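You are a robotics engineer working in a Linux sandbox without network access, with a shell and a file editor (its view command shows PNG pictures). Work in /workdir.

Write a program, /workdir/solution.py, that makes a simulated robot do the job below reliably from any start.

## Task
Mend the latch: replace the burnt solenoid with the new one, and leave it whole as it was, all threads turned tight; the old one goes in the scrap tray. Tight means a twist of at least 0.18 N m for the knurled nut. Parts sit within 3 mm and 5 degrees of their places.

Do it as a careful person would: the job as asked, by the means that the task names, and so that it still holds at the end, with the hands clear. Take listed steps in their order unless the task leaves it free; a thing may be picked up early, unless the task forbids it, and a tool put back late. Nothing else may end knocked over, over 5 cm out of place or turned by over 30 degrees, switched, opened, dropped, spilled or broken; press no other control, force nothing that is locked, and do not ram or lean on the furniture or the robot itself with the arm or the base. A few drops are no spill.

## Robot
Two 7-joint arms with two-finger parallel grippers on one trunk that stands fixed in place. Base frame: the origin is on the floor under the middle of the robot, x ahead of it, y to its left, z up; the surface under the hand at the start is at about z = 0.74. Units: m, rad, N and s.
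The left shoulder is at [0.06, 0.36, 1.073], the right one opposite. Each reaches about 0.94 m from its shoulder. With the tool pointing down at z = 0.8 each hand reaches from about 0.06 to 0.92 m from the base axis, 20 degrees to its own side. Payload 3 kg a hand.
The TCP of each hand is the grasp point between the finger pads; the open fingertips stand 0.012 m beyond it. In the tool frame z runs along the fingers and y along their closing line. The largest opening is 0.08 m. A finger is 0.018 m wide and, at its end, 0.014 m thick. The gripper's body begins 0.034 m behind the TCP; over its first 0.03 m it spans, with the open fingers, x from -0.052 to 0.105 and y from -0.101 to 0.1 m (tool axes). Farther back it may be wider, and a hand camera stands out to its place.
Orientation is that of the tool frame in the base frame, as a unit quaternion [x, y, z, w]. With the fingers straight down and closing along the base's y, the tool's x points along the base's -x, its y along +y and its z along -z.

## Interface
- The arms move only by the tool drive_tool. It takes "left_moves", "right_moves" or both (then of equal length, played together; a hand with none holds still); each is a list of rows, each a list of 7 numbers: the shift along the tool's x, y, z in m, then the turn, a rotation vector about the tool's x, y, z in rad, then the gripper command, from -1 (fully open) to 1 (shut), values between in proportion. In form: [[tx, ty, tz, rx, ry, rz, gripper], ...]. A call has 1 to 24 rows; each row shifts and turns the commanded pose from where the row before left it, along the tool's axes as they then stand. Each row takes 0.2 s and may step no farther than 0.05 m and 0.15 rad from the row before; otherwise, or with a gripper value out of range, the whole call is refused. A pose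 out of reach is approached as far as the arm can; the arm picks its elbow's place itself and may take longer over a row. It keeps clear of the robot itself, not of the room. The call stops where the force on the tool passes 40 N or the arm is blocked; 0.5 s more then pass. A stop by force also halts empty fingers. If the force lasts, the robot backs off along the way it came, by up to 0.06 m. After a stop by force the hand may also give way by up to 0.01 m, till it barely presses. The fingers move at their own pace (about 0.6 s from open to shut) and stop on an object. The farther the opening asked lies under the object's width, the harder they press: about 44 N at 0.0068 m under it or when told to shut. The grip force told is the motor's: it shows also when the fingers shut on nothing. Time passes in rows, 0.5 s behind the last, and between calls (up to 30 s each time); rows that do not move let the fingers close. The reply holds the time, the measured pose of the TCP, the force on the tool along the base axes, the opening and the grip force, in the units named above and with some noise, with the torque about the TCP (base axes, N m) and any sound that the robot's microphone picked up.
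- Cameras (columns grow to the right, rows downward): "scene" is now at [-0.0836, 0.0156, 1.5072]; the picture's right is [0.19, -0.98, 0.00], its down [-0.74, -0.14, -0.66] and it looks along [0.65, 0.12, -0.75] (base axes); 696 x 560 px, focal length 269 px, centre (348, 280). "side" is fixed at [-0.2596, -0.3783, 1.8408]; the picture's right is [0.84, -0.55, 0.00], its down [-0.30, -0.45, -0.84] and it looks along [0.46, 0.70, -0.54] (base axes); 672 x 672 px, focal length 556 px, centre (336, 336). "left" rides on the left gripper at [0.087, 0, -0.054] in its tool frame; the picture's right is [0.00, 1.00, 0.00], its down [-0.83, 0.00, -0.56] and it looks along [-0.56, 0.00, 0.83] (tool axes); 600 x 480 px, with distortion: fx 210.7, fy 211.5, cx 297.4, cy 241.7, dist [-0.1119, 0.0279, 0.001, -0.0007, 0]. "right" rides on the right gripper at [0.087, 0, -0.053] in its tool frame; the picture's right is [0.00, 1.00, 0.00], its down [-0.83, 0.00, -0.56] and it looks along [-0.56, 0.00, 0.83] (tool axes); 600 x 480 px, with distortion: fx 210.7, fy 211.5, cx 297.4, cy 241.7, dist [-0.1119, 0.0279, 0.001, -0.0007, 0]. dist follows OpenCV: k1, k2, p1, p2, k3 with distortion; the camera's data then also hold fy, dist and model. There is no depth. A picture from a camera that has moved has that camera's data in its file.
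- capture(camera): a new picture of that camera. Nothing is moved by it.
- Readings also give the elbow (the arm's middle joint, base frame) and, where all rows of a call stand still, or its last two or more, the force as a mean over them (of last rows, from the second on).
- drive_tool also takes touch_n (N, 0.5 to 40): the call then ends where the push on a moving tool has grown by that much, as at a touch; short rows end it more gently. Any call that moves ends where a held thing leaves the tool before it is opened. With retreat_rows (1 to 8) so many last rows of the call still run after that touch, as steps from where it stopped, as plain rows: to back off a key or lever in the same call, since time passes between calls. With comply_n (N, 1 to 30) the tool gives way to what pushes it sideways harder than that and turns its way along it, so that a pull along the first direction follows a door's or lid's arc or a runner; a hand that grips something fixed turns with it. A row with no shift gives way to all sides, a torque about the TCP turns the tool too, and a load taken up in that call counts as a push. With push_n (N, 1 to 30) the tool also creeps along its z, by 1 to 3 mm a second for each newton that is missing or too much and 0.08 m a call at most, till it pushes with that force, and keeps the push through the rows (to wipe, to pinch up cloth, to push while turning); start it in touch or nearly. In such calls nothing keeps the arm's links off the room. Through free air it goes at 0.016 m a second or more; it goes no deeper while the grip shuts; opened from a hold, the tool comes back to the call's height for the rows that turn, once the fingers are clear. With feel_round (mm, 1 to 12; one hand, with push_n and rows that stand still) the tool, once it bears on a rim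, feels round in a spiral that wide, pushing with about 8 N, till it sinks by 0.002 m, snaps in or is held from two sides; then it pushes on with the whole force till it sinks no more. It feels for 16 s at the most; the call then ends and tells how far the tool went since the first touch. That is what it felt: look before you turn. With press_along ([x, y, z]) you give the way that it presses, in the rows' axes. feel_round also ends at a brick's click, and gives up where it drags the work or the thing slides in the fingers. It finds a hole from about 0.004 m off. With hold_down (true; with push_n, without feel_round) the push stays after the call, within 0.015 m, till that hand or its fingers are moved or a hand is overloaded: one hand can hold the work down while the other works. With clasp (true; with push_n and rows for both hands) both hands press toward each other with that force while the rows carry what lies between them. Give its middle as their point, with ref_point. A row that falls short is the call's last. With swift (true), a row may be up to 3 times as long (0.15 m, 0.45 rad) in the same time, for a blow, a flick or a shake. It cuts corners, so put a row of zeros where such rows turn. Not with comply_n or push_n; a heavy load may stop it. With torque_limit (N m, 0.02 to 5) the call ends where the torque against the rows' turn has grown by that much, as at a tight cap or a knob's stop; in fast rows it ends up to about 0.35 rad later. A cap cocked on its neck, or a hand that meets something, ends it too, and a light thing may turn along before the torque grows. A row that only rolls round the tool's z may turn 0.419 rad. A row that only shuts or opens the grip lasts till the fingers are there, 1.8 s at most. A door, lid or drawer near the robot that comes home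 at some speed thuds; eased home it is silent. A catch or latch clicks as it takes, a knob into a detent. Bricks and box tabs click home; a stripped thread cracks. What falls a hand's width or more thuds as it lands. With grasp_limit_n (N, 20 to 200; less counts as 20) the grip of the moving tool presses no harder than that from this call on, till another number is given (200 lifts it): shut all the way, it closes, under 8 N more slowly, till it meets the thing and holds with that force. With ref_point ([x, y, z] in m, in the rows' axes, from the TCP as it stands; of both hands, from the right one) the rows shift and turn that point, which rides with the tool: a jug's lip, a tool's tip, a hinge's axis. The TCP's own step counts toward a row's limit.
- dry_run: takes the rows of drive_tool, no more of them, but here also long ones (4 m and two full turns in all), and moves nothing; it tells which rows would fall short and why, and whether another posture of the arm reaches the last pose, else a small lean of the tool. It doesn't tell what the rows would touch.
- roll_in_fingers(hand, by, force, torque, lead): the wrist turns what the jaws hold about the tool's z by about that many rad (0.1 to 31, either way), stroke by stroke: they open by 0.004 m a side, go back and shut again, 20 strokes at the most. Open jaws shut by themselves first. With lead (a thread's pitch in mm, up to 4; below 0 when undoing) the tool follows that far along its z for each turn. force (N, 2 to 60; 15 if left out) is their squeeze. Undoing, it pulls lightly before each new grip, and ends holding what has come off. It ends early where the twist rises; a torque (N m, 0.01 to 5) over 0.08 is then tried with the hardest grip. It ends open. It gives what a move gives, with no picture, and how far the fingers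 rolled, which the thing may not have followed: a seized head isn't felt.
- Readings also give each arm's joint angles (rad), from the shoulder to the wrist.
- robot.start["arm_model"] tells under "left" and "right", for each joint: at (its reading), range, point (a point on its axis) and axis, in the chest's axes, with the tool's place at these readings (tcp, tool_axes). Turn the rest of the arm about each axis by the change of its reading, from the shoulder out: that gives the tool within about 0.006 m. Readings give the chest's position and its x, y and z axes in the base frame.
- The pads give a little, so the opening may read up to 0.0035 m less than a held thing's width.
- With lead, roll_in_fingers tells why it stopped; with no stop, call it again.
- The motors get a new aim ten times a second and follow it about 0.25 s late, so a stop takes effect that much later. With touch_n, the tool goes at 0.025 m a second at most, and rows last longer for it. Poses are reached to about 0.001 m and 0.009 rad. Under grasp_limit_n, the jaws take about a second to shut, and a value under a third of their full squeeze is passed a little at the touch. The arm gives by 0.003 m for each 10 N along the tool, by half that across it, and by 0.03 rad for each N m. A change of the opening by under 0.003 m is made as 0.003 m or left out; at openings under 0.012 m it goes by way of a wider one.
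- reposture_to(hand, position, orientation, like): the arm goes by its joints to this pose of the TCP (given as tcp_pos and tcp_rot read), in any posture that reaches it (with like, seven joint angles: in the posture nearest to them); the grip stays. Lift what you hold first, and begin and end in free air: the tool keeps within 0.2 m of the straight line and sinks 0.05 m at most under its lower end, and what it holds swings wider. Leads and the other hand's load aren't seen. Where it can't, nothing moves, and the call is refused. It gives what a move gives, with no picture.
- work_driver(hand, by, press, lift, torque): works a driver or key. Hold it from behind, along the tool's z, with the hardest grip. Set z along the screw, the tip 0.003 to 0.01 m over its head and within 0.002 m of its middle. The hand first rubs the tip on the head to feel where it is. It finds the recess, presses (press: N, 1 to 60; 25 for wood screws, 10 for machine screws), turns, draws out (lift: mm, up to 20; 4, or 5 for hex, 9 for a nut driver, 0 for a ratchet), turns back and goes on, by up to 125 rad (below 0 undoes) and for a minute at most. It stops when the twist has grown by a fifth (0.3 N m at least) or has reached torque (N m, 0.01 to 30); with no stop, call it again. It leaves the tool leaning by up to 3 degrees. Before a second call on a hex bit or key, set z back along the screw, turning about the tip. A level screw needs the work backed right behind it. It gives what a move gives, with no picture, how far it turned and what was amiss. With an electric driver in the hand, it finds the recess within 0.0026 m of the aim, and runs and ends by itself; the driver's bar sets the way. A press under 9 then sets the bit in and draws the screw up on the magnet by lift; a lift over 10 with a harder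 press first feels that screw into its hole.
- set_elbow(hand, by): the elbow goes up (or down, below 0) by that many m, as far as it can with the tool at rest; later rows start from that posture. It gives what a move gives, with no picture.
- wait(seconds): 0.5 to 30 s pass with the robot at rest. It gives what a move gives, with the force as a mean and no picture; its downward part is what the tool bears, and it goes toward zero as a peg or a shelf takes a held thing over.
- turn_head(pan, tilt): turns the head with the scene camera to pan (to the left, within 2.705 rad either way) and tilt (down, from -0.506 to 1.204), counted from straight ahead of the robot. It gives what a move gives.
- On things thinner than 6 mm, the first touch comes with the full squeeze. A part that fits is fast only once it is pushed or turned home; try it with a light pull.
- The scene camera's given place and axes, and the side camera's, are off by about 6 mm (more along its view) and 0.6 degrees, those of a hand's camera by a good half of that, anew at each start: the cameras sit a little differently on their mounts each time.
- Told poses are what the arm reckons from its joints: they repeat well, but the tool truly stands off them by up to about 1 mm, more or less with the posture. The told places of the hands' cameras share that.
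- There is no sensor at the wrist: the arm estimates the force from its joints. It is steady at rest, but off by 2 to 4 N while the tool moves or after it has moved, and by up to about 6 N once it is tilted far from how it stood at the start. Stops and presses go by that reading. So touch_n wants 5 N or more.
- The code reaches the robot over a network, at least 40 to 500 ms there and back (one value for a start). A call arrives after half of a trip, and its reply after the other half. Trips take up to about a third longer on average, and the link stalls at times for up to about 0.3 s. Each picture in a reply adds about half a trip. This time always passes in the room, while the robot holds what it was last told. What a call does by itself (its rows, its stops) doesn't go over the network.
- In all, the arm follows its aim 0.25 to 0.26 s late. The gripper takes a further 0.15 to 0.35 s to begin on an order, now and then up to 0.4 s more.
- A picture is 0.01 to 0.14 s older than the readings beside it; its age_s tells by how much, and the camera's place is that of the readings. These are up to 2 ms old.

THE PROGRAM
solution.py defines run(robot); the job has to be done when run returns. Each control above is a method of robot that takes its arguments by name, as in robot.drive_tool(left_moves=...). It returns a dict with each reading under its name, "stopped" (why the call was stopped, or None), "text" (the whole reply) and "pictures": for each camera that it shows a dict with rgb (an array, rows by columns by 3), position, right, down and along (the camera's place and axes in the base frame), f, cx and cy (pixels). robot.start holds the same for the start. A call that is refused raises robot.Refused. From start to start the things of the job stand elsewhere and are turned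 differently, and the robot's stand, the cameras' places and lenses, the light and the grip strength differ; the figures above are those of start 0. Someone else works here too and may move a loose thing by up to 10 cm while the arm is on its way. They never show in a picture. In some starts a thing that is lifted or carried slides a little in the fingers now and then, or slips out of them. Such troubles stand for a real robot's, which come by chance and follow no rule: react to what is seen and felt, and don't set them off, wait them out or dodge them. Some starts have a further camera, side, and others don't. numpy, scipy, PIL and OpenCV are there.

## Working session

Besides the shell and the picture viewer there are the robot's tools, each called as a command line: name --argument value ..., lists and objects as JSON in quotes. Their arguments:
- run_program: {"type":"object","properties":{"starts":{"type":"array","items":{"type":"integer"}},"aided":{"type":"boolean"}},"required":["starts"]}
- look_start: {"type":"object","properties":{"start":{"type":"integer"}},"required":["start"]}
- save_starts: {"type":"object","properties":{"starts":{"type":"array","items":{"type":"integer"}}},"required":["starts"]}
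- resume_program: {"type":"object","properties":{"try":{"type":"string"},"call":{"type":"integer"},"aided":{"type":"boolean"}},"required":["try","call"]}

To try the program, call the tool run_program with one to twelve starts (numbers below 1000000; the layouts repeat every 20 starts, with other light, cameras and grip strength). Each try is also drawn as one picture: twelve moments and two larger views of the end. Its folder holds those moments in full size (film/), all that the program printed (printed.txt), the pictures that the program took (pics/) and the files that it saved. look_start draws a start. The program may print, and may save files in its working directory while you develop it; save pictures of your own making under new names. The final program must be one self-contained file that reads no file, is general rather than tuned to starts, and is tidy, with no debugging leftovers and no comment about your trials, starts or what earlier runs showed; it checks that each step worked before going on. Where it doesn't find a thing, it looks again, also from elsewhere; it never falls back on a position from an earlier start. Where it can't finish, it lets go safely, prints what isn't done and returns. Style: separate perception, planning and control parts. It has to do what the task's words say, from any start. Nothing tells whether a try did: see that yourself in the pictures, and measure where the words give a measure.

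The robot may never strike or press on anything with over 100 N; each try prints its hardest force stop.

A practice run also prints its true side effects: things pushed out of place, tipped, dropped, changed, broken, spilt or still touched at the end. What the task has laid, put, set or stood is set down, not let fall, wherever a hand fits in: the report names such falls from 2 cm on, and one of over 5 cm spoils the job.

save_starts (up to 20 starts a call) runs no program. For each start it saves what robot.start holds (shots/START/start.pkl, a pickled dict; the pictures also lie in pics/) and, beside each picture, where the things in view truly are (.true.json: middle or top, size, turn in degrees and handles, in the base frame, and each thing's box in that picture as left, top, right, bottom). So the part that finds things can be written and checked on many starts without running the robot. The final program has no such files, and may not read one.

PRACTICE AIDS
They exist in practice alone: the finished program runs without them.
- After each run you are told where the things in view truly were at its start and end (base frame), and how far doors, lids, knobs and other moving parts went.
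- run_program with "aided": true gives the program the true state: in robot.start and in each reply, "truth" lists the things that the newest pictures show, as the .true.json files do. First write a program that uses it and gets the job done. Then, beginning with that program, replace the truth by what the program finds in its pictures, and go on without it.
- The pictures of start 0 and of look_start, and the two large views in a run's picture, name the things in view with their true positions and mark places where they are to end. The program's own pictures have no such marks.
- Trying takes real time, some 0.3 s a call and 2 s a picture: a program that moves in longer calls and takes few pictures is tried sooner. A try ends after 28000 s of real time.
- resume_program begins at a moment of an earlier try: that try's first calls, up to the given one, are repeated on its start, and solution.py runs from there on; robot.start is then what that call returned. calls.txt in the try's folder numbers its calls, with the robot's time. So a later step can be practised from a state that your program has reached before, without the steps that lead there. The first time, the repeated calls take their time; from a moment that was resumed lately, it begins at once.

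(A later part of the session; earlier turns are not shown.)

```bash
cd /workdir; mkdir -p tmp; python3 - <<'E'
import cv2,numpy as np,pickle
for cam in ['scene','right','left']:
    ims=[]
    for i in range(20):
        s=pickle.load(open(f'shots/{i}/start.pkl','rb'))
        im=s['pictures'][cam]['rgb'][:,:,::-1]
        if cam=='scene':
            h,w=im.shape[:2]
            im=im[h//2-160:h//2+160,w//2-200:w//2+200]
        im=cv2.resize(im,(400,320)).copy()
        cv2.putText(im,str(i),(5,25),0,0.8,(0,255,255),2)
        ims.append(im)
        if cam=='scene': print(i,list(s['pictures']),s['pictures']['scene']['rgb'].shape,s['pictures']['scene']['f'],s['pictures']['scene']['position'],s['pictures']['right']['f'],s['pictures']['right']['rgb'].shape,s['left_tcp_pos'],s['right_tcp_pos'],s['left_tcp_rot'],s['right_tcp_rot'],s['head pan, tilt'])
    cv2.imwrite(f'tmp/all_{cam}.png',np.vstack([np.hstack(ims[r*5:r*5+5]) for r in range(4)]))
E
```

```text
0 ['scene', 'right', 'left', 'side'] (560, 696, 3) 269.0 [-0.0836  0.0156  1.5072] 210.7 (480, 600, 3) [0.5463, 0.3754, 1.0869] [0.6757, -0.1279, 1.0084] [0.0, 1.0, 0.0, 0.0] [0.0, 1.0, -0.001, -0.001] [0.192, 0.853]
1 ['scene', 'right', 'left', 'side'] (560, 696, 3) 320.9 [-0.0934 -0.0019  1.4936] 210.7 (480, 600, 3) [0.4083, 0.0427, 1.0794] [0.3799, -0.3736, 1.0855] [0.0, 1.0, 0.0, 0.001] [-0.001, 1.0, 0.0, 0.0] [-0.028, 1.031]
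2 ['scene', 'right', 'left', 'side'] (560, 696, 3) 324.7 [-0.0913  0.0135  1.4971] 210.7 (480, 600, 3) [0.6157, 0.2879, 1.0054] [0.592, -0.1764, 1.052] [0.0, 1.0, 0.001, 0.0] [0.0, 1.0, 0.0, 0.0] [0.183, 0.983]
3 ['scene', 'right', 'left', 'side'] (560, 696, 3) 305.3 [-0.0844  0.0116  1.5052] 210.7 (480, 600, 3) [0.4811, 0.2174, 1.0557] [0.5742, -0.2033, 1.0596] [0.0, 1.0, 0.0, 0.0] [0.0, 1.0, 0.0, 0.0] [0.145, 0.878]
4 ['scene', 'right', 'left', 'side'] (560, 696, 3) 360.3 [-8.4100e-02 -1.4000e-03  1.5045e+00] 210.7 (480, 600, 3) [0.6566, 0.1904, 0.9998] [0.4704, -0.2189, 1.0418] [-0.001, 1.0, 0.0, 0.0] [0.0, 1.0, 0.0, 0.0] [-0.017, 0.888]
5 ['scene', 'right', 'left', 'side'] (560, 696, 3) 321.8 [-0.0901 -0.0072  1.4975] 210.7 (480, 600, 3) [0.6146, 0.1203, 1.0522] [0.5919, -0.3204, 1.0722] [0.0, 1.0, 0.0, 0.0] [0.0, 1.0, 0.0, 0.0] [-0.096, 0.979]
6 ['scene', 'right', 'left', 'side'] (560, 696, 3) 327.5 [-8.8700e-02  9.0000e-04  1.4987e+00] 210.7 (480, 600, 3) [0.6746, 0.1742, 1.0858] [0.6237, -0.2428, 1.0387] [0.0, 1.0, 0.0, 0.001] [-0.001, 1.0, 0.0, 0.0] [0.012, 0.962]
7 ['scene', 'right', 'left', 'side'] (560, 696, 3) 332.3 [-0.088   0.0231  1.5038] 210.7 (480, 600, 3) [0.5195, 0.3333, 1.0329] [0.6033, -0.1808, 1.0836] [0.0, 1.0, -0.001, 0.0] [0.0, 1.0, 0.0, 0.0] [0.295, 0.895]
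8 ['scene', 'right', 'left', 'side'] (560, 696, 3) 348.9 [-0.1051 -0.0118  1.4841] 210.7 (480, 600, 3) [0.647, 0.2015, 1.0925] [0.4766, -0.2556, 1.0091] [0.0, 1.0, 0.0, 0.0] [0.0, 1.0, 0.0, 0.0] [-0.195, 1.175]
9 ['scene', 'right', 'left', 'side'] (560, 696, 3) 341.1 [-0.0885  0.0171  1.5011] 210.7 (480, 600, 3) [0.4883, 0.3004, 1.0343] [0.5921, -0.1624, 1.0916] [0.0, 1.0, 0.0, 0.0] [0.001, 1.0, 0.0, 0.0] [0.223, 0.93]
10 ['scene', 'right', 'left', 'side'] (560, 696, 3) 286.1 [-0.0903 -0.      1.4969] 210.7 (480, 600, 3) [0.5262, 0.3311, 1.1031] [0.5016, -0.1257, 1.0411] [-0.001, 1.0, 0.0, -0.001] [0.0, 1.0, 0.0, 0.0] [0.0, 0.986]
11 ['scene', 'right', 'left', 'side'] (560, 696, 3) 262.6 [-0.0941 -0.0016  1.4928] 210.7 (480, 600, 3) [0.5808, 0.2623, 1.0084] [0.6006, -0.1687, 1.0103] [0.0, 1.0, 0.0, 0.0] [0.0, 1.0, 0.0, 0.0] [-0.023, 1.042]
12 ['scene', 'right', 'left', 'side'] (560, 696, 3) 320.5 [-0.0901 -0.0055  1.4973] 210.7 (480, 600, 3) [0.514, 0.1761, 1.0366] [0.5422, -0.264, 1.057] [0.002, 1.0, 0.001, 0.0] [0.0, 1.0, 0.0, 0.0] [-0.075, 0.981]
13 ['scene', 'right', 'left', 'side'] (560, 696, 3) 351.3 [-0.0857  0.0056  1.5025] 210.7 (480, 600, 3) [0.5846, 0.2922, 1.0699] [0.4694, -0.2171, 1.0178] [-0.001, 1.0, 0.0, 0.0] [-0.001, 1.0, 0.0, 0.001] [0.072, 0.911]
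14 ['scene', 'right', 'left', 'side'] (560, 696, 3) 292.3 [-0.0842  0.0128  1.5058] 210.7 (480, 600, 3) [0.6108, 0.1851, 1.0529] [0.4939, -0.2187, 1.0242] [-0.001, 1.0, 0.0, 0.0] [0.0, 1.0, 0.0, 0.0] [0.159, 0.871]
15 ['scene', 'right', 'left', 'side'] (560, 696, 3) 332.0 [-0.0971 -0.0174  1.4921] 210.7 (480, 600, 3) [0.5777, 0.1939, 1.071] [0.476, -0.2226, 1.0437] [-0.001, 1.0, 0.0, -0.002] [0.0, 1.0, 0.0, 0.0] [-0.255, 1.054]
16 ['scene', 'right', 'left', 'side'] (560, 696, 3) 336.9 [-0.0945 -0.0193  1.495 ] 210.7 (480, 600, 3) [0.5468, 0.2242, 1.0116] [0.5373, -0.2645, 1.0792] [0.0, 1.0, 0.0, 0.0] [0.0, 1.0, 0.0, 0.0] [-0.271, 1.011]
17 ['scene', 'right', 'left', 'side'] (560, 696, 3) 298.2 [-0.085   0.017   1.5058] 210.7 (480, 600, 3) [0.4695, 0.2612, 1.0757] [0.6627, -0.2135, 1.0377] [-0.001, 1.0, -0.002, 0.001] [0.001, 1.0, 0.0, -0.001] [0.213, 0.871]
18 ['scene', 'right', 'left', 'side'] (560, 696, 3) 356.6 [-0.0885  0.0164  1.5011] 210.7 (480, 600, 3) [0.4799, 0.2657, 1.0082] [0.5042, -0.227, 1.0334] [-0.001, 1.0, 0.0, 0.0] [0.0, 1.0, 0.0, 0.0] [0.215, 0.93]
19 ['scene', 'right', 'left', 'side'] (560, 696, 3) 277.1 [-0.0943 -0.0064  1.4929] 210.7 (480, 600, 3) [0.5994, 0.2546, 1.0187] [0.5385, -0.1696, 1.0255] [-0.001, 1.0, 0.0, -0.001] [-0.001, 1.0, 0.0, 0.0] [-0.093, 1.042]
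```

View /workdir/tmp/all_scene.png

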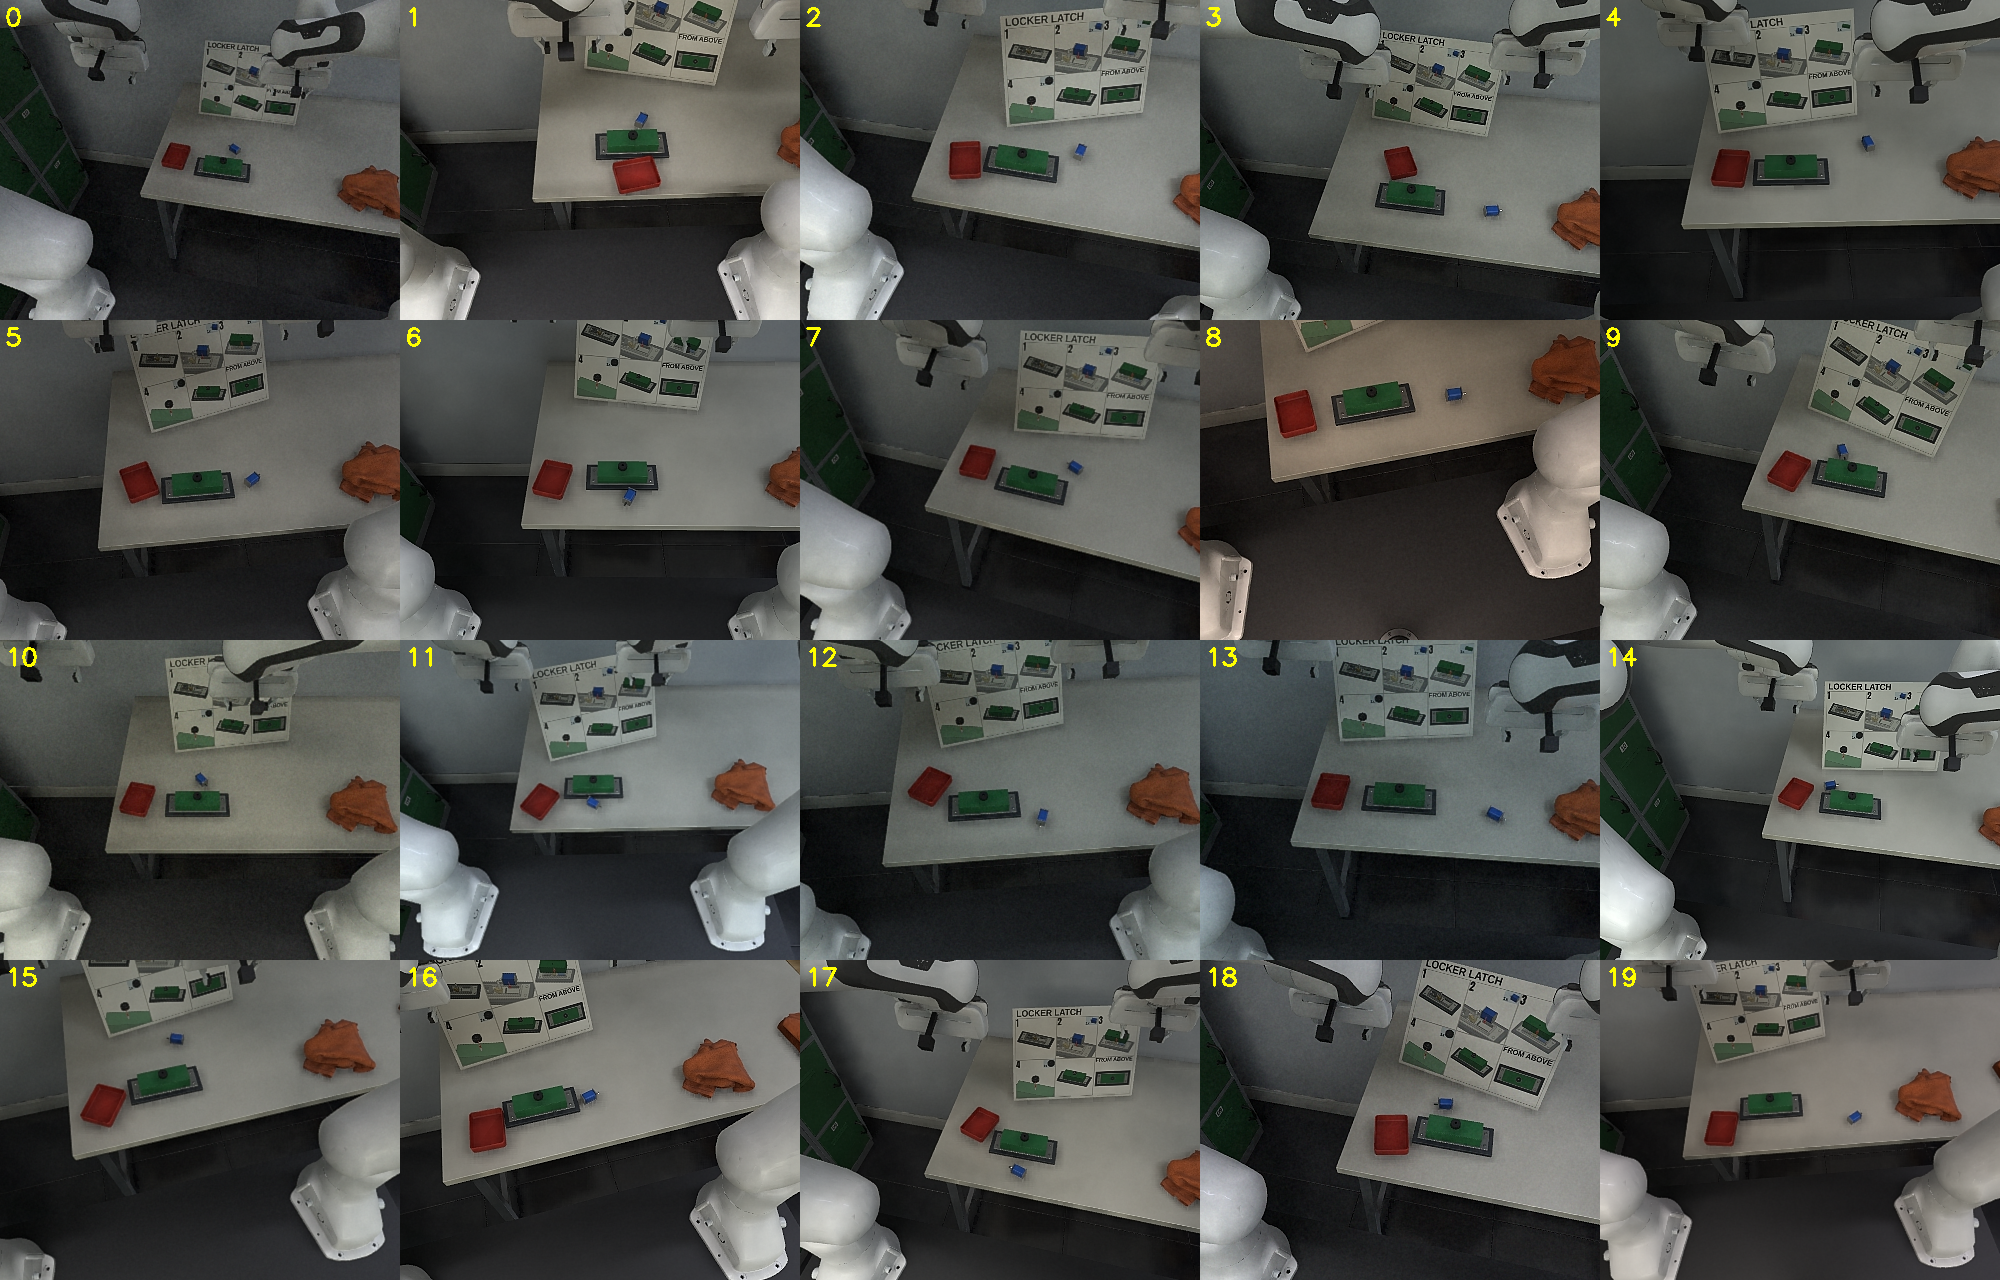

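View /workdir/tmp/all_right.png

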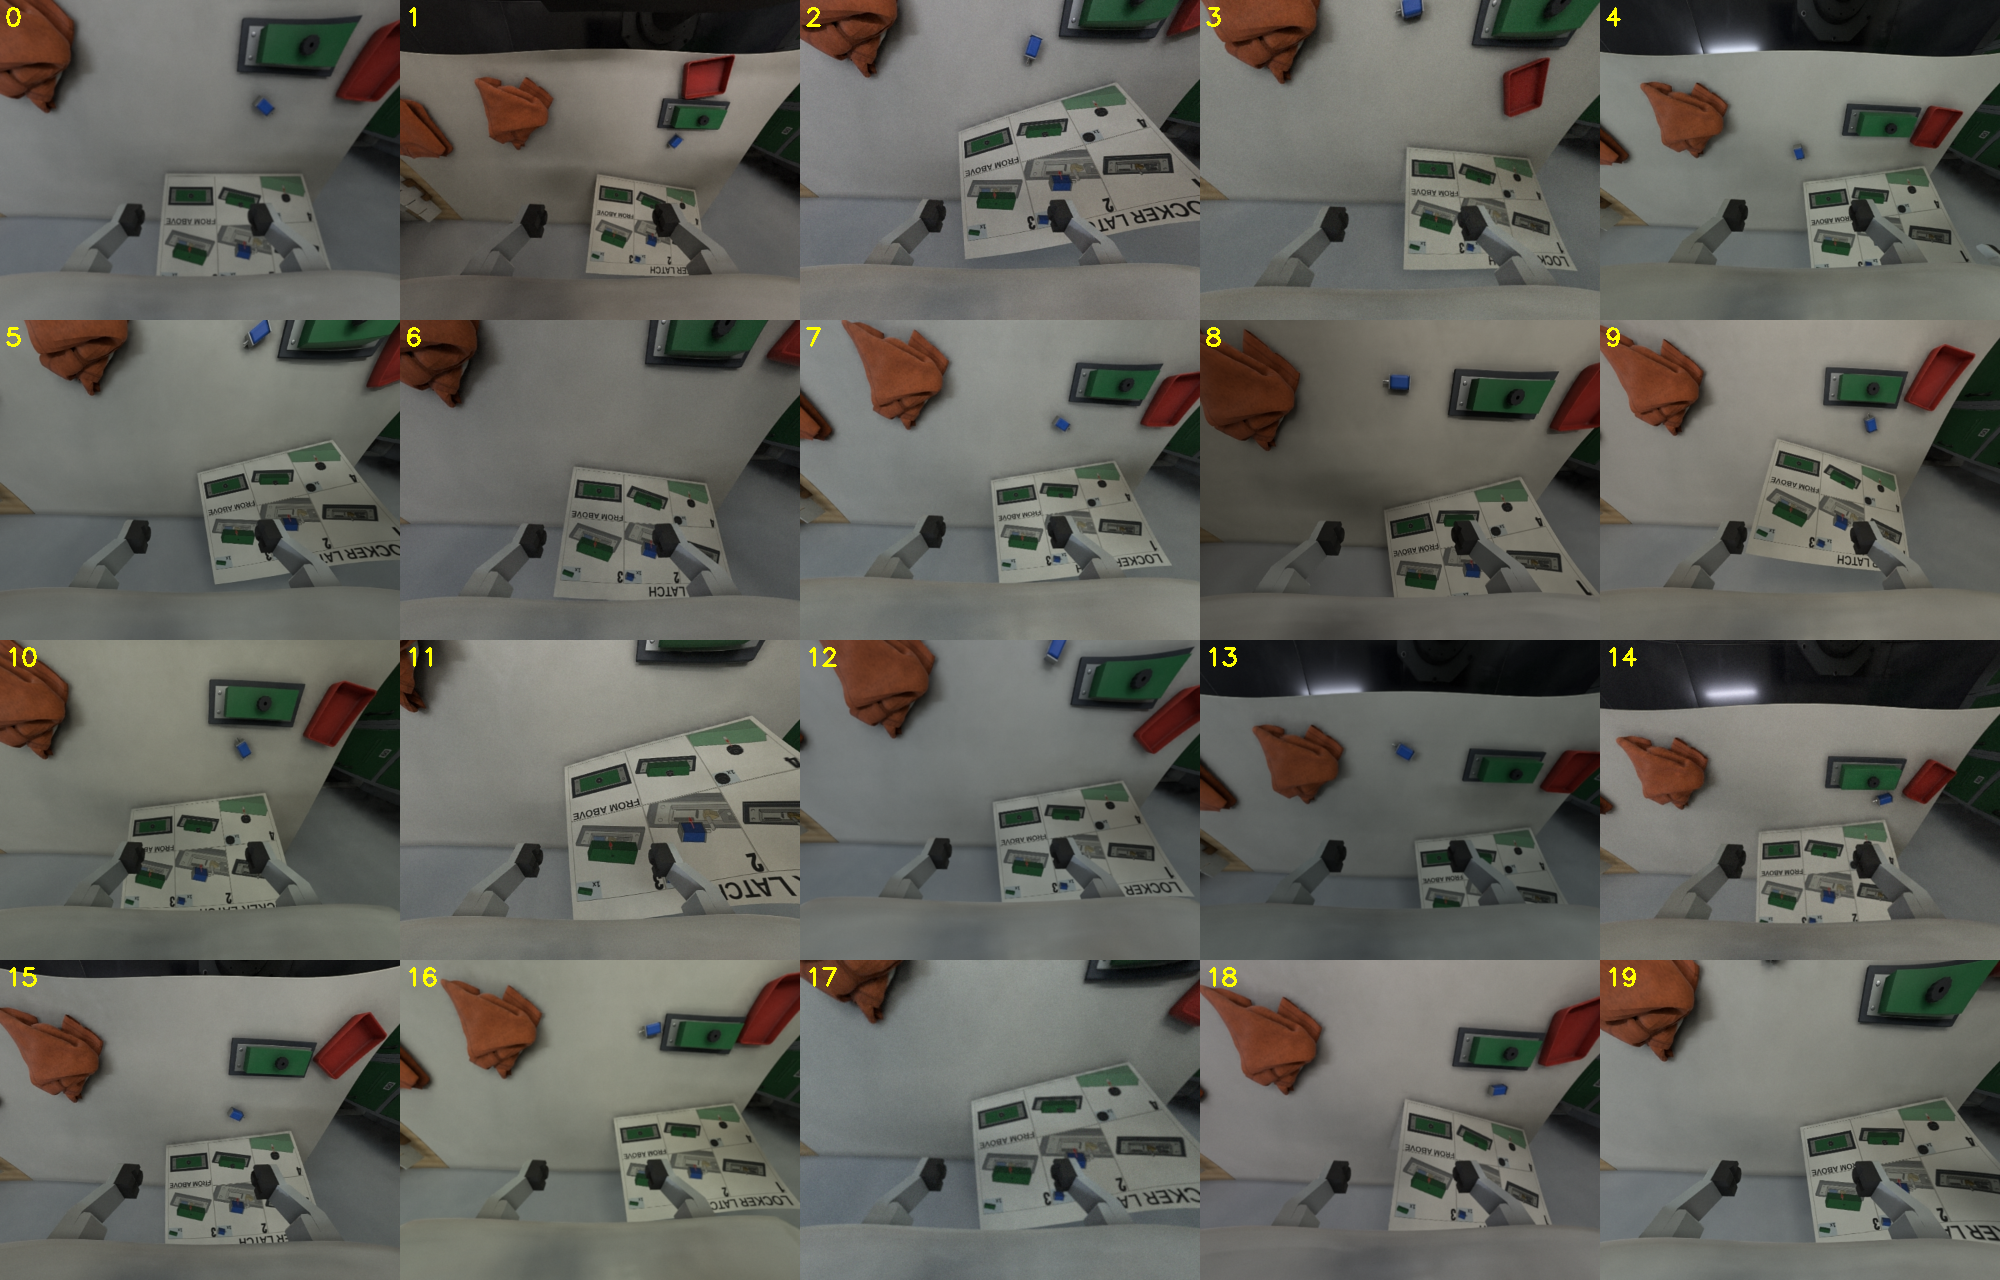

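```bash
cd /workdir; cat > lib0.py <<'E'
import numpy as np, cv2, pickle
from scipy.spatial.transform import Rotation as Rot
DOWN=np.array([[-1.,0,0],[0,1,0],[0,0,-1]])
def down(yaw=0.,pitch=0.):
    return Rot.from_euler('z',yaw).as_matrix()@DOWN@Rot.from_euler('y',pitch).as_matrix()
class Arm:
    def __init__(s,robot,side):
        s.r=robot;s.side=side;s.last=robot.start;s.g=-1.
        if robot.start[side+'_finger_force']>5: s.g=1.
    @property
    def p(s): return np.array(s.last[s.side+'_tcp_pos'])
    @property
    def R(s): return Rot.from_quat(s.last[s.side+'_tcp_rot']).as_matrix()
    def show(s,tag=''):
        l=s.last;d=s.side
        print(tag,'t',l['t'],'p',l[d+'_tcp_pos'],'rot',np.round(np.degrees(Rot.from_matrix(s.R@DOWN.T).as_rotvec()),2),'F',l[d+'_ft_force'],'T',l[d+'_ft_torque'],'open',l[d+'_opening'],'ff',l[d+'_finger_force'],'stop',l['stopped'],'pics',list(l.get('pictures',{})))
    def rows(s,p,R,step=0.04,turn=0.14):
        p0,R0=s.p,s.R
        rv=Rot.from_matrix(R0.T@R).as_rotvec()
        n=int(max(1,np.ceil(np.linalg.norm(p-p0)/step),np.ceil(np.linalg.norm(rv)/turn)))
        out=[]
        for i in range(n):
            Ri=R0@Rot.from_rotvec(rv*i/n).as_matrix()
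            out.append([*(Ri.T@(p-p0)/n),*(rv/n),s.g])
        return [[float(v) for v in r] for r in out]
    def drive(s,rows,**k):
        s.last=s.r.drive_tool(**{s.side+'_moves':rows},**k);return s.last
    def go(s,p,R=None,step=0.04,tag='go',**k):
        R=s.R if R is None else R
        rows=s.rows(np.array(p,float),R,step)
        for i in range(0,len(rows),24):
            s.drive(rows[i:i+24],**k)
            if s.last['stopped']: break
        s.show(tag+' '+str(np.round(p,4)))
    def grip(s,w,**k):
        s.g=float(np.clip(1-2*w/0.08,-1,1))
        s.drive([[0,0,0,0,0,0,s.g]],**k);s.show('grip %.4f'%w)
    def snap(s,name,cam=None):
        cam=cam or s.side
        r=s.r.capture(camera=cam)
        pic=dict(r['pictures'][cam]);pic['tcp']=s.p;pic['R']=s.R;pic['truth']=r.get('truth')
        pickle.dump(pic,open(name+'.pkl','wb'));cv2.imwrite(name+'.png',pic['rgb'][:,:,::-1])
        return r
def truth(r,name):
    t=r['truth']
    if isinstance(t,dict): t=t.get('things',t)
    return [x for x in t if x['name']==name and 'centre' in x][0]
E
cat > body.py <<'E'
def run(robot):
    print(robot.start['truth'])
    print([a for a in dir(robot) if not a.startswith('_')])
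    R=Arm(robot,'right');L=Arm(robot,'left')
    nut=np.array(truth(robot.start,'knurled nut')['centre'])
    sol=np.array(truth(robot.start,'solenoid')['centre'])
    lf=np.array(truth(robot.start,'leaflet')['centre'])
    L.go([0.45,0.42,1.1],down())
    print(L.last['text']);print(L.last.keys())
    R.go([lf[0]-0.13,lf[1]-0.09,1.0],down(0,0.45));r=R.snap('leaf1');print(r['text']);print(r.keys())
    R.go([lf[0]-0.13,lf[1]+0.09,1.0],down(0,0.45));R.snap('leaf2')
    R.go([lf[0]-0.17,lf[1]+0.09,0.88],down(0,0.45));R.snap('leaf3')
    R.go([lf[0]-0.17,lf[1]-0.09,0.88],down(0,0.45));R.snap('leaf4')
    R.go(nut+[0,0,0.1],down());R.snap('latch1')
    R.go(nut+[0,0,0.03],down());R.snap('latch2')
    R.go(nut+[0.05,0,0.03],down());R.snap('latch3')
    R.go(sol+[0,0,0.1],down());R.snap('sol1')
    R.go(sol+[0.02,0,0.035],down());R.snap('sol2')
    R.go(sol+[0.0,0.02,0.035],down(1.57));R.snap('sol3')
    R.go(sol+[0.0,0.0,0.035],down(0));
    R.go(sol+[0.0,-0.02,0.035],down(-1.57));R.snap('sol4')
E
cat lib0.py body.py > solution.py
```

```text
(no output)
```

run_program --starts '[3]' --aided true

```text
start 3: the program ran to its end; ended at 27 s after 24 calls; force stops 0; side effects: none; picture: runs/002_start3/film.png
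truly, at the start (base frame, m): solenoid middle [0.387, -0.186, 0.752], turned 102.0 degrees; latch cover middle [0.398, 0.051, 0.769], turned -90.0 degrees; knurled nut middle [0.398, 0.051, 0.793], turned -90.0 degrees; scrap tray top [0.522, 0.1, 0.744], turned 23.0 degrees; scrap tray middle [0.522, 0.1, 0.752], turned 23.0 degrees; leaflet middle [0.804, 0.018, 0.873], turned -95.0 degrees; orange t-shirt middle [0.397, -0.456, 0.763], its own corners (two of the hem, then the upper outer ends) [[0.308, -0.476, 0.742], [0.378, -0.535, 0.755], [0.452, -0.544, 0.751], [0.362, -0.355, 0.741]], the middle of its top edge [0.504, -0.489, 0.754], 24% lying open
truly, at the end (base frame, m): solenoid middle [0.387, -0.186, 0.752], turned 102.0 degrees; latch cover middle [0.398, 0.051, 0.769], turned -90.0 degrees; knurled nut middle [0.398, 0.051, 0.793], turned -90.0 degrees; scrap tray top [0.522, 0.1, 0.744], turned 23.0 degrees; orange t-shirt middle [0.397, -0.456, 0.763], its own corners (two of the hem, then the upper outer ends) [[0.308, -0.476, 0.742], [0.378, -0.535, 0.755], [0.452, -0.544, 0.751], [0.362, -0.355, 0.741]], the middle of its top edge [0.504, -0.489, 0.754], 24% lying open; scrap tray middle [0.522, 0.1, 0.752], turned 23.0 degrees
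[[1.0, 0.0, 0.0], [0.0, 1.0, 0.0002], [0.0, -0.0002, 1.0]]
head pan, tilt: [0.145, 0.878]
dict_keys(['stopped', 'text', 't', 'left_tcp_pos', 'left_tcp_rot', 'left_ft_force', 'left_ft_torque', 'left_opening', 'left_finger_force', 'left_joint angles', 'left_elbow', 'right_tcp_pos', 'right_tcp_rot', 'right_ft_force', 'right_ft_torque', 'right_opening', 'right_finger_force', 'right_joint angles', 'right_elbow', "left joints allow a turn about the tool's z of", 'chest position', 'chest axes', 'head pan, tilt', 'truth', 'pictures'])
go [ 0.674 -0.072  1.   ] t 4.2 p [0.6738, -0.0724, 1.0003] rot [ 0.12 25.88 -0.12] F [0.0, -0.9, 0.0] T [0.1, 0.02, -0.1] open 0.08 ff 0.1 stop None pics []
taken
dict_keys(['stopped', 'text', 'taken', 'truth', 'pictures'])
go [0.674 0.108 1.   ] t 5.5 p [0.6722, -0.0097, 1.0006] rot [ 0.12 25.77  0.  ] F [-0.3, 1.1, 0.0] T [0.04, -0.03, -0.01] open 0.08 ff 0.1 stop None pics []
go [0.634 0.108 0.88 ] t 7.0 p [0.6451, 0.0669, 0.9189] rot [ 0.   25.54 -0.12] F [-0.3, 0.2, -1.5] T [0.04, 0.07, -0.06] open 0.08 ff 0.1 stop None pics []
go [ 0.634 -0.072  0.88 ] t 9.3 p [0.6341, -0.0701, 0.8789] rot [ 0.   25.65  0.12] F [0.6, 1.0, -0.3] T [-0.12, 0.07, 0.07] open 0.08 ff 0.0 stop None pics []
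go [0.398 0.051 0.893] t 12.4 p [0.398, 0.0506, 0.8939] rot [0.11 0.   0.  ] F [0.0, 2.7, 0.3] T [-0.2, 0.0, 0.0] open 0.08 ff 0.1 stop None pics []
go [0.398 0.051 0.823] t 13.5 p [0.3984, 0.0505, 0.8227] rot [0.   0.11 0.  ] F [-0.1, -0.4, 1.2] T [0.13, 0.09, -0.01] open 0.08 ff 0.2 stop None pics []
go [0.448 0.051 0.823] t 14.6 p [0.4481, 0.0507, 0.8233] rot [0.   0.23 0.11] F [-0.2, 1.1, -0.5] T [-0.11, -0.08, -0.2] open 0.08 ff 0.0 stop None pics []
go [ 0.387 -0.186  0.852] t 16.7 p [0.3859, -0.1857, 0.8524] rot [ 0.23 -0.34 -0.34] F [0.1, 1.3, -0.7] T [-0.05, 0.15, -0.04] open 0.08 ff 0.0 stop None pics []
go [ 0.407 -0.186  0.787] t 17.8 p [0.407, -0.1874, 0.7867] rot [-0.34  0.34  0.34] F [-0.1, -0.8, 0.0] T [0.11, 0.05, -0.02] open 0.08 ff 0.0 stop None pics []
go [ 0.387 -0.166  0.787] t 20.9 p [0.3873, -0.1656, 0.7862] rot [-0.13 -0.51 89.84] F [1.7, -0.2, -0.9] T [0.19, 0.22, 0.0] open 0.08 ff 0.0 stop None pics []
go [ 0.387 -0.186  0.787] t 23.9 p [0.3874, -0.1853, 0.7883] rot [-0.34  0.    0.  ] F [0.8, -0.1, -0.4] T [0.11, 0.25, -0.16] open 0.08 ff 0.0 stop None pics []
go [ 0.387 -0.206  0.787] t 26.9 p [0.3859, -0.2062, 0.7869] rot [ -0.     0.13 -90.32] F [0.2, 0.7, -0.9] T [0.04, 0.14, 0.0] open 0.08 ff 0.0 stop None pics []
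```

```bash
cd /workdir/runs/002_start3; ls . pics film; cut -c1-400 printed.txt | head -40; cat calls.txt | cut -c1-250; python3 - <<'E'
import cv2,numpy as np
import glob
f=lambda n:cv2.imread(glob.glob('**/'+n+'.png',recursive=True)[0])
cv2.imwrite('/workdir/tmp/a.png',np.vstack([np.hstack([f('leaf1')[::-1,::-1],f('leaf2')[::-1,::-1]]),np.hstack([f('leaf4')[::-1,::-1],f('leaf3')[::-1,::-1]])]))
cv2.imwrite('/workdir/tmp/b.png',np.vstack([np.hstack([f('latch1'),f('latch2'),f('latch3')]),np.hstack([f('sol2'),f('sol3'),f('sol4')])]))
E
```

```text
.:
calls.txt
film
film.png
latch1.pkl
latch1.png
latch2.pkl
latch2.png
latch3.pkl
latch3.png
leaf1.pkl
leaf1.png
leaf2.pkl
leaf2.png
leaf3.pkl
leaf3.png
leaf4.pkl
leaf4.png
pics
printed.txt
sol1.pkl
sol1.png
sol2.pkl
sol2.png
sol3.pkl
sol3.png
sol4.pkl
sol4.png
solution.py

film:
00_0s.png
01_0s.png
02_5s.png
03_5s.png
04_12s.png
05_12s.png
06_18s.png
07_18s.png
08_24s.png
09_24s.png
10_27s.png
11_27s.png

pics:
000_left.json
000_left.png
000_right.json
000_right.png
000_scene.json
000_scene.png
000_side.json
000_side.png
003_right.json
003_right.png
006_right.json
006_right.png
008_right.json
008_right.png
010_right.json
010_right.png
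013_right.json
013_right.png
015_right.json
015_right.png
017_right.json
017_right.png
019_right.json
019_right.png
022_right.json
022_right.png
024_right.json
024_right.png
028_right.json
028_right.png
[{'name': 'solenoid', 'centre': [0.387, -0.186, 0.752], 'size': [0.052, 0.024, 0.024], 'yaw': 102.0, 'tilt': 0, 'foot_top_z': [0.74, 0.764]}, {'name': 'latch cover', 'centre': [0.398, 0.051, 0.769], 'size': [0.136, 0.052, 0.032], 'yaw': -90.0, 'tilt': 0, 'foot_top_z': [0.753, 0.785]}, {'name': 'knurled nut', 'centre': [0.398, 0.051, 0.793], 'size': [0.026, 0.026, 0.016], 'yaw': -90.0, 'tilt': 0, '
['Refused', 'start']
go [0.45 0.42 1.1 ] t 1.8 p [0.45, 0.4197, 1.1002] rot [-0.23 -0.11 -0.11] F [-0.4, -0.2, 0.3] T [-0.06, -0.06, 0.16] open 0.08 ff 0.1 stop None pics []
t: 1.8
left_tcp_pos: [0.45, 0.4197, 1.1002]
left_tcp_rot: [0.001, 1.0, -0.002, 0.001]
left_ft_force: [-0.4, -0.2, 0.3]
left_ft_torque: [-0.06, -0.06, 0.16]
left_opening: 0.08
left_finger_force: 0.1
left_joint angles: [0.003, -0.499, -0.141, 2.491, -0.07, 1.147, -0.093]
left_elbow: [-0.0201, 0.3719, 1.3889]
right_tcp_pos: [0.574, -0.2036, 1.0595]
right_tcp_rot: [0.0, 1.0, 0.0, 0.0]
right_ft_force: [0.3, 0.4, -1.0]
right_ft_torque: [0.01, 0.12, -0.04]
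right_opening: 0.08
right_finger_force: 0.0
right_joint angles: [0.222, -0.019, 0.073, 2.122, 0.002, 1.038, 0.293]
right_elbow: [0.1332, -0.337, 1.3902]
left joints allow a turn about the tool's z of: [4.363, -3.142]
chest position: [0.0001, -0.0003, 1.0729]
chest axes: [[1.0, 0.0, 0.0], [0.0, 1.0, 0.0002], [0.0, -0.0002, 1.0]]
head pan, tilt: [0.145, 0.878]
dict_keys(['stopped', 'text', 't', 'left_tcp_pos', 'left_tcp_rot', 'left_ft_force', 'left_ft_torque', 'left_opening', 'left_finger_force', 'left_joint angles', 'left_elbow', 'right_tcp_pos', 'right_tcp_rot', 'right_ft_force', 'right_ft_torque', 'right_opening', 'right_finger_force', 'right_joint angles', 'right_elbow', "left joints allow a turn about the tool's z of", 'chest position', 'chest axes
go [ 0.674 -0.072  1.   ] t 4.2 p [0.6738, -0.0724, 1.0003] rot [ 0.12 25.88 -0.12] F [0.0, -0.9, 0.0] T [0.1, 0.02, -0.1] open 0.08 ff 0.1 stop None pics []
taken
dict_keys(['stopped', 'text', 'taken', 'truth', 'pictures'])
go [0.674 0.108 1.   ] t 5.5 p [0.6722, -0.0097, 1.0006] rot [ 0.12 25.77  0.  ] F [-0.3, 1.1, 0.0] T [0.04, -0.03, -0.01] open 0.08 ff 0.1 stop None pics []
go [0.634 0.108 0.88 ] t 7.0 p [0.6451, 0.0669, 0.9189] rot [ 0.   25.54 -0.12] F [-0.3, 0.2, -1.5] T [0.04, 0.07, -0.06] open 0.08 ff 0.1 stop None pics []
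go [ 0.634 -0.072  0.88 ] t 9.3 p [0.6341, -0.0701, 0.8789] rot [ 0.   25.65  0.12] F [0.6, 1.0, -0.3] T [-0.12, 0.07, 0.07] open 0.08 ff 0.0 stop None pics []
go [0.398 0.051 0.893] t 12.4 p [0.398, 0.0506, 0.8939] rot [0.11 0.   0.  ] F [0.0, 2.7, 0.3] T [-0.2, 0.0, 0.0] open 0.08 ff 0.1 stop None pics []
go [0.398 0.051 0.823] t 13.5 p [0.3984, 0.0505, 0.8227] rot [0.   0.11 0.  ] F [-0.1, -0.4, 1.2] T [0.13, 0.09, -0.01] open 0.08 ff 0.2 stop None pics []
go [0.448 0.051 0.823] t 14.6 p [0.4481, 0.0507, 0.8233] rot [0.   0.23 0.11] F [-0.2, 1.1, -0.5] T [-0.11, -0.08, -0.2] open 0.08 ff 0.0 stop None pics []
go [ 0.387 -0.186  0.852] t 16.7 p [0.3859, -0.1857, 0.8524] rot [ 0.23 -0.34 -0.34] F [0.1, 1.3, -0.7] T [-0.05, 0.15, -0.04] open 0.08 ff 0.0 stop None pics []
go [ 0.407 -0.186  0.787] t 17.8 p [0.407, -0.1874, 0.7867] rot [-0.34  0.34  0.34] F [-0.1, -0.8, 0.0] T [0.11, 0.05, -0.02] open 0.08 ff 0.0 stop None pics []
go [ 0.387 -0.166  0.787] t 20.9 p [0.3873, -0.1656, 0.7862] rot [-0.13 -0.51 89.84] F [1.7, -0.2, -0.9] T [0.19, 0.22, 0.0] open 0.08 ff 0.0 stop None pics []
go [ 0.387 -0.186  0.787] t 23.9 p [0.3874, -0.1853, 0.7883] rot [-0.34  0.    0.  ] F [0.8, -0.1, -0.4] T [0.11, 0.25, -0.16] open 0.08 ff 0.0 stop None pics []
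go [ 0.387 -0.206  0.787] t 26.9 p [0.3859, -0.2062, 0.7869] rot [ -0.     0.13 -90.32] F [0.2, 0.7, -0.9] T [0.04, 0.14, 0.0] open 0.08 ff 0.0 stop None pics []
1 1.8 s drive_tool
2 4.2 s drive_tool
3 4.3 s capture
4 5.5 s drive_tool
5 5.5 s capture
6 7.0 s drive_tool
7 7.0 s capture
8 9.3 s drive_tool
9 9.4 s capture
10 12.4 s drive_tool
11 12.5 s capture
12 13.5 s drive_tool
13 13.6 s capture
14 14.6 s drive_tool
15 14.7 s capture
16 16.7 s drive_tool
17 16.7 s capture
18 17.8 s drive_tool
19 17.8 s capture
20 20.9 s drive_tool
21 20.9 s capture
22 23.9 s drive_tool
23 26.9 s drive_tool
24 26.9 s capture
```

View /workdir/tmp/a.png

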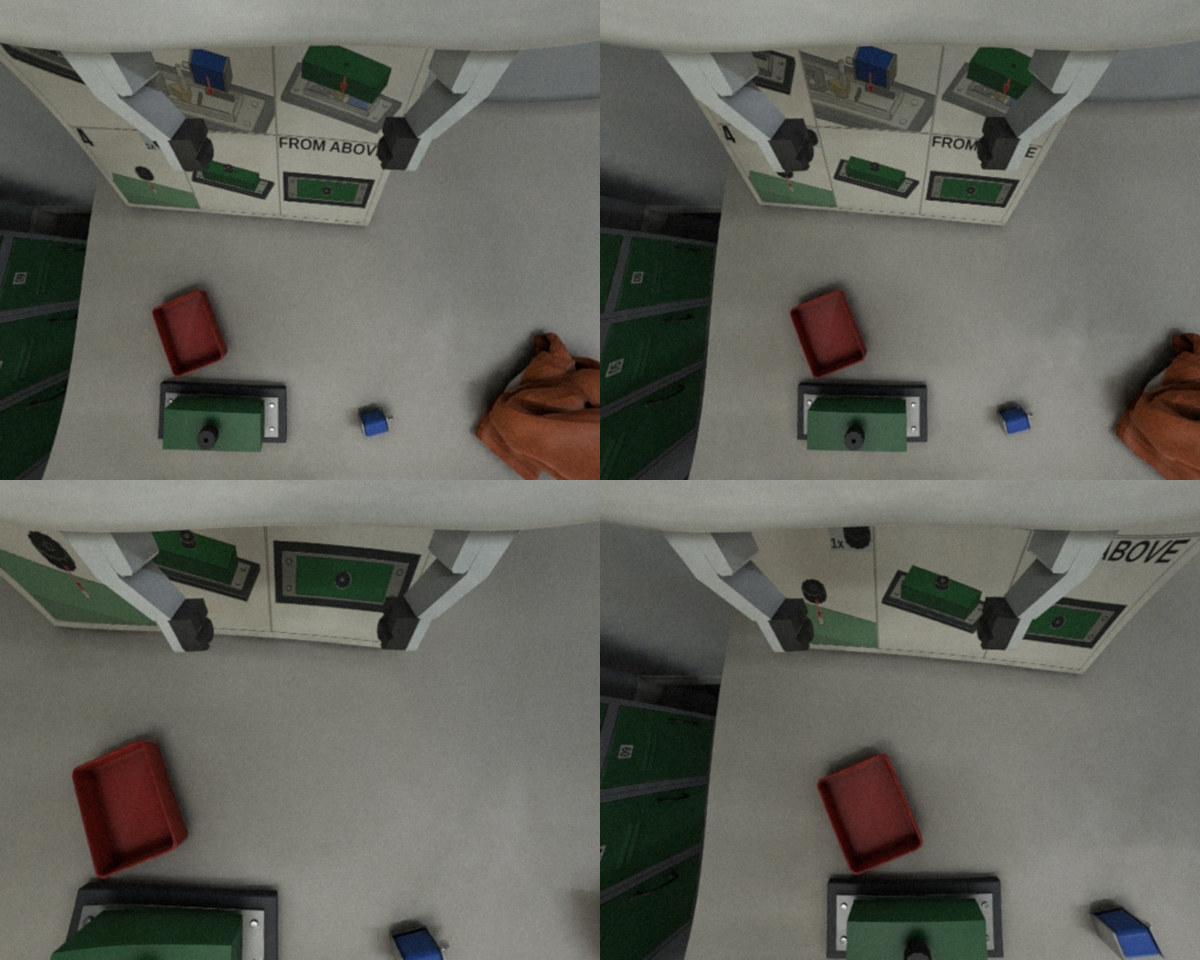

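View /workdir/tmp/b.png

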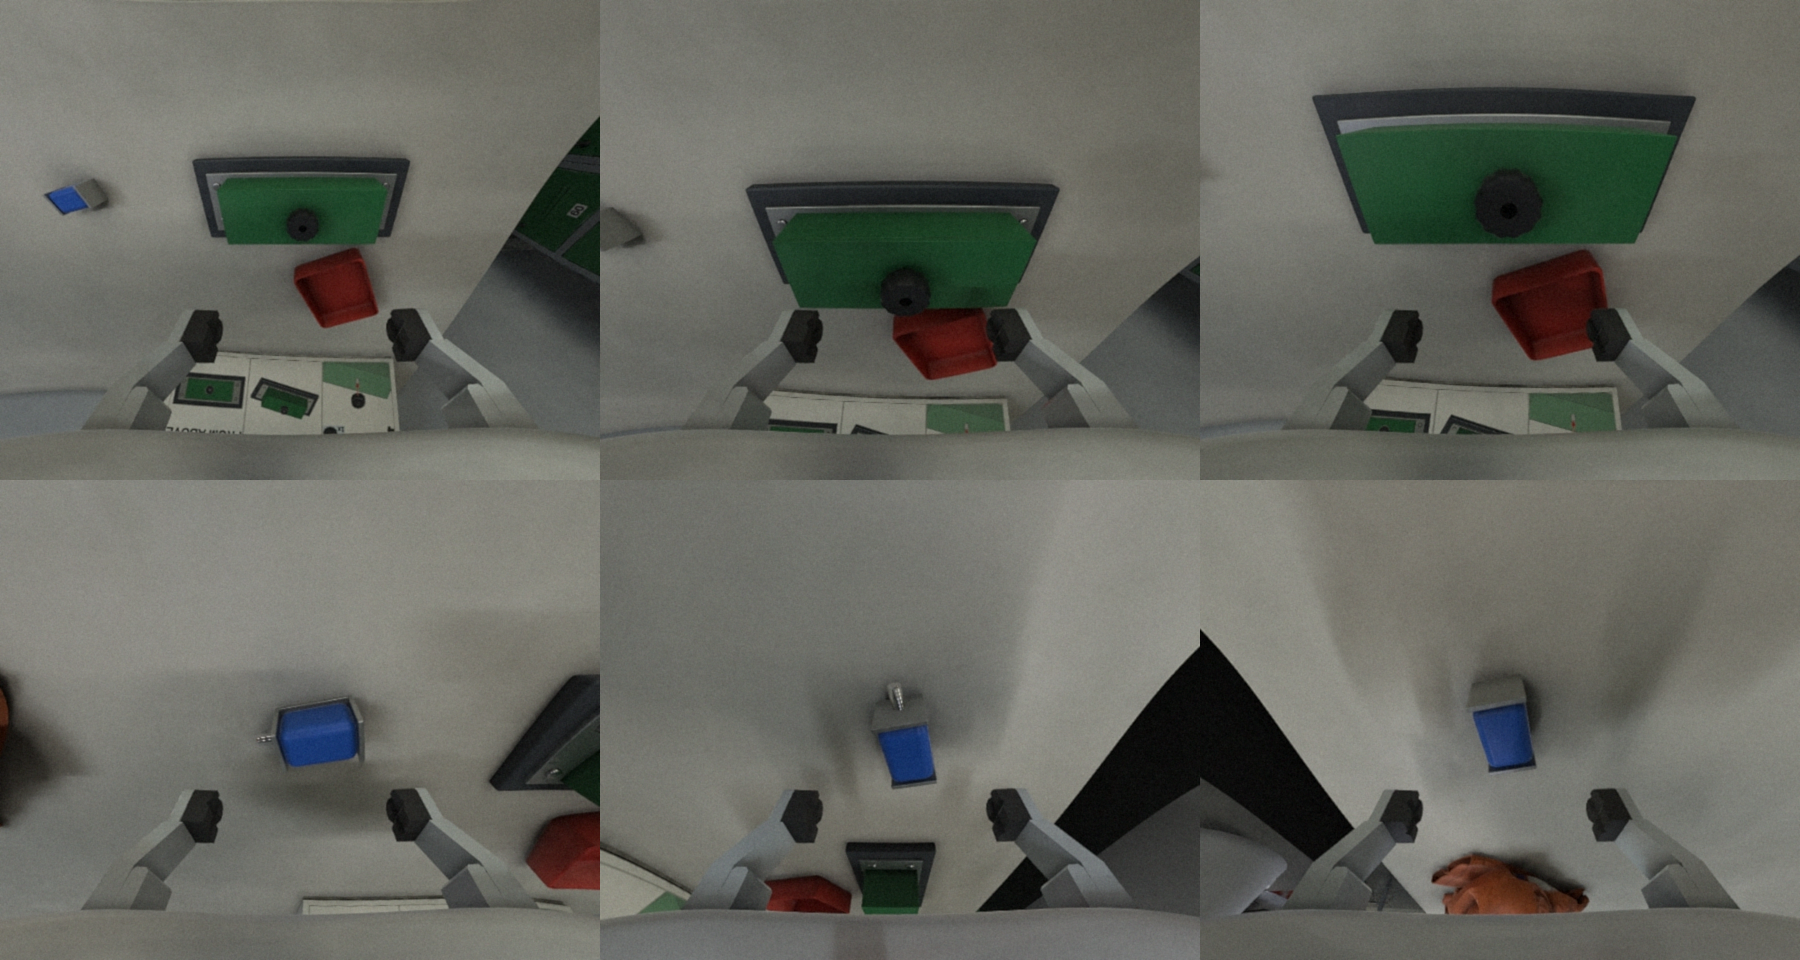

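```bash
cd /workdir; cat > body.py <<'E'
def run(robot):
    R=Arm(robot,'right');L=Arm(robot,'left')
    nut=np.array(truth(robot.start,'knurled nut')['centre'])
    sol=np.array(truth(robot.start,'solenoid')['centre'])
    lf=np.array(truth(robot.start,'leaflet')['centre'])
    L.go([0.45,0.42,1.1],down())
    R.go([lf[0]-0.12,lf[1]-0.1,1.0],down(0,-0.3));r=R.snap('leaf1')
    R.go([lf[0]-0.09,lf[1]+0.0,0.97],down(0,-0.2));R.snap('leaf2')
    R.go([lf[0]-0.09,lf[1]+0.13,0.97],down(0,-0.2));R.snap('leaf3')
    R.go([lf[0]-0.09,lf[1]-0.13,0.97],down(0,-0.2));R.snap('leaf4')
    R.go(nut+[0,0,0.1],down())
    R.grip(0.045)
    R.go([nut[0],nut[1],0.81],down())
    R.go([nut[0],nut[1],0.7995],down());R.snap('nut0')
    for i in range(6):
        R.last=robot.roll_in_fingers(hand='right',by=-6.28,force=30,lead=-1.0)
        R.show('roll');print({k:v for k,v in R.last.items() if k not in robot.start and k!='truth'})
        r=R.snap('nut%d'%(i+1));print(truth(r,'knurled nut'))
        if R.last['right_finger_force']>3 and R.last['right_opening']<0.027: break
E
cat lib0.py body.py > solution.py
```

```text
(no output)
```

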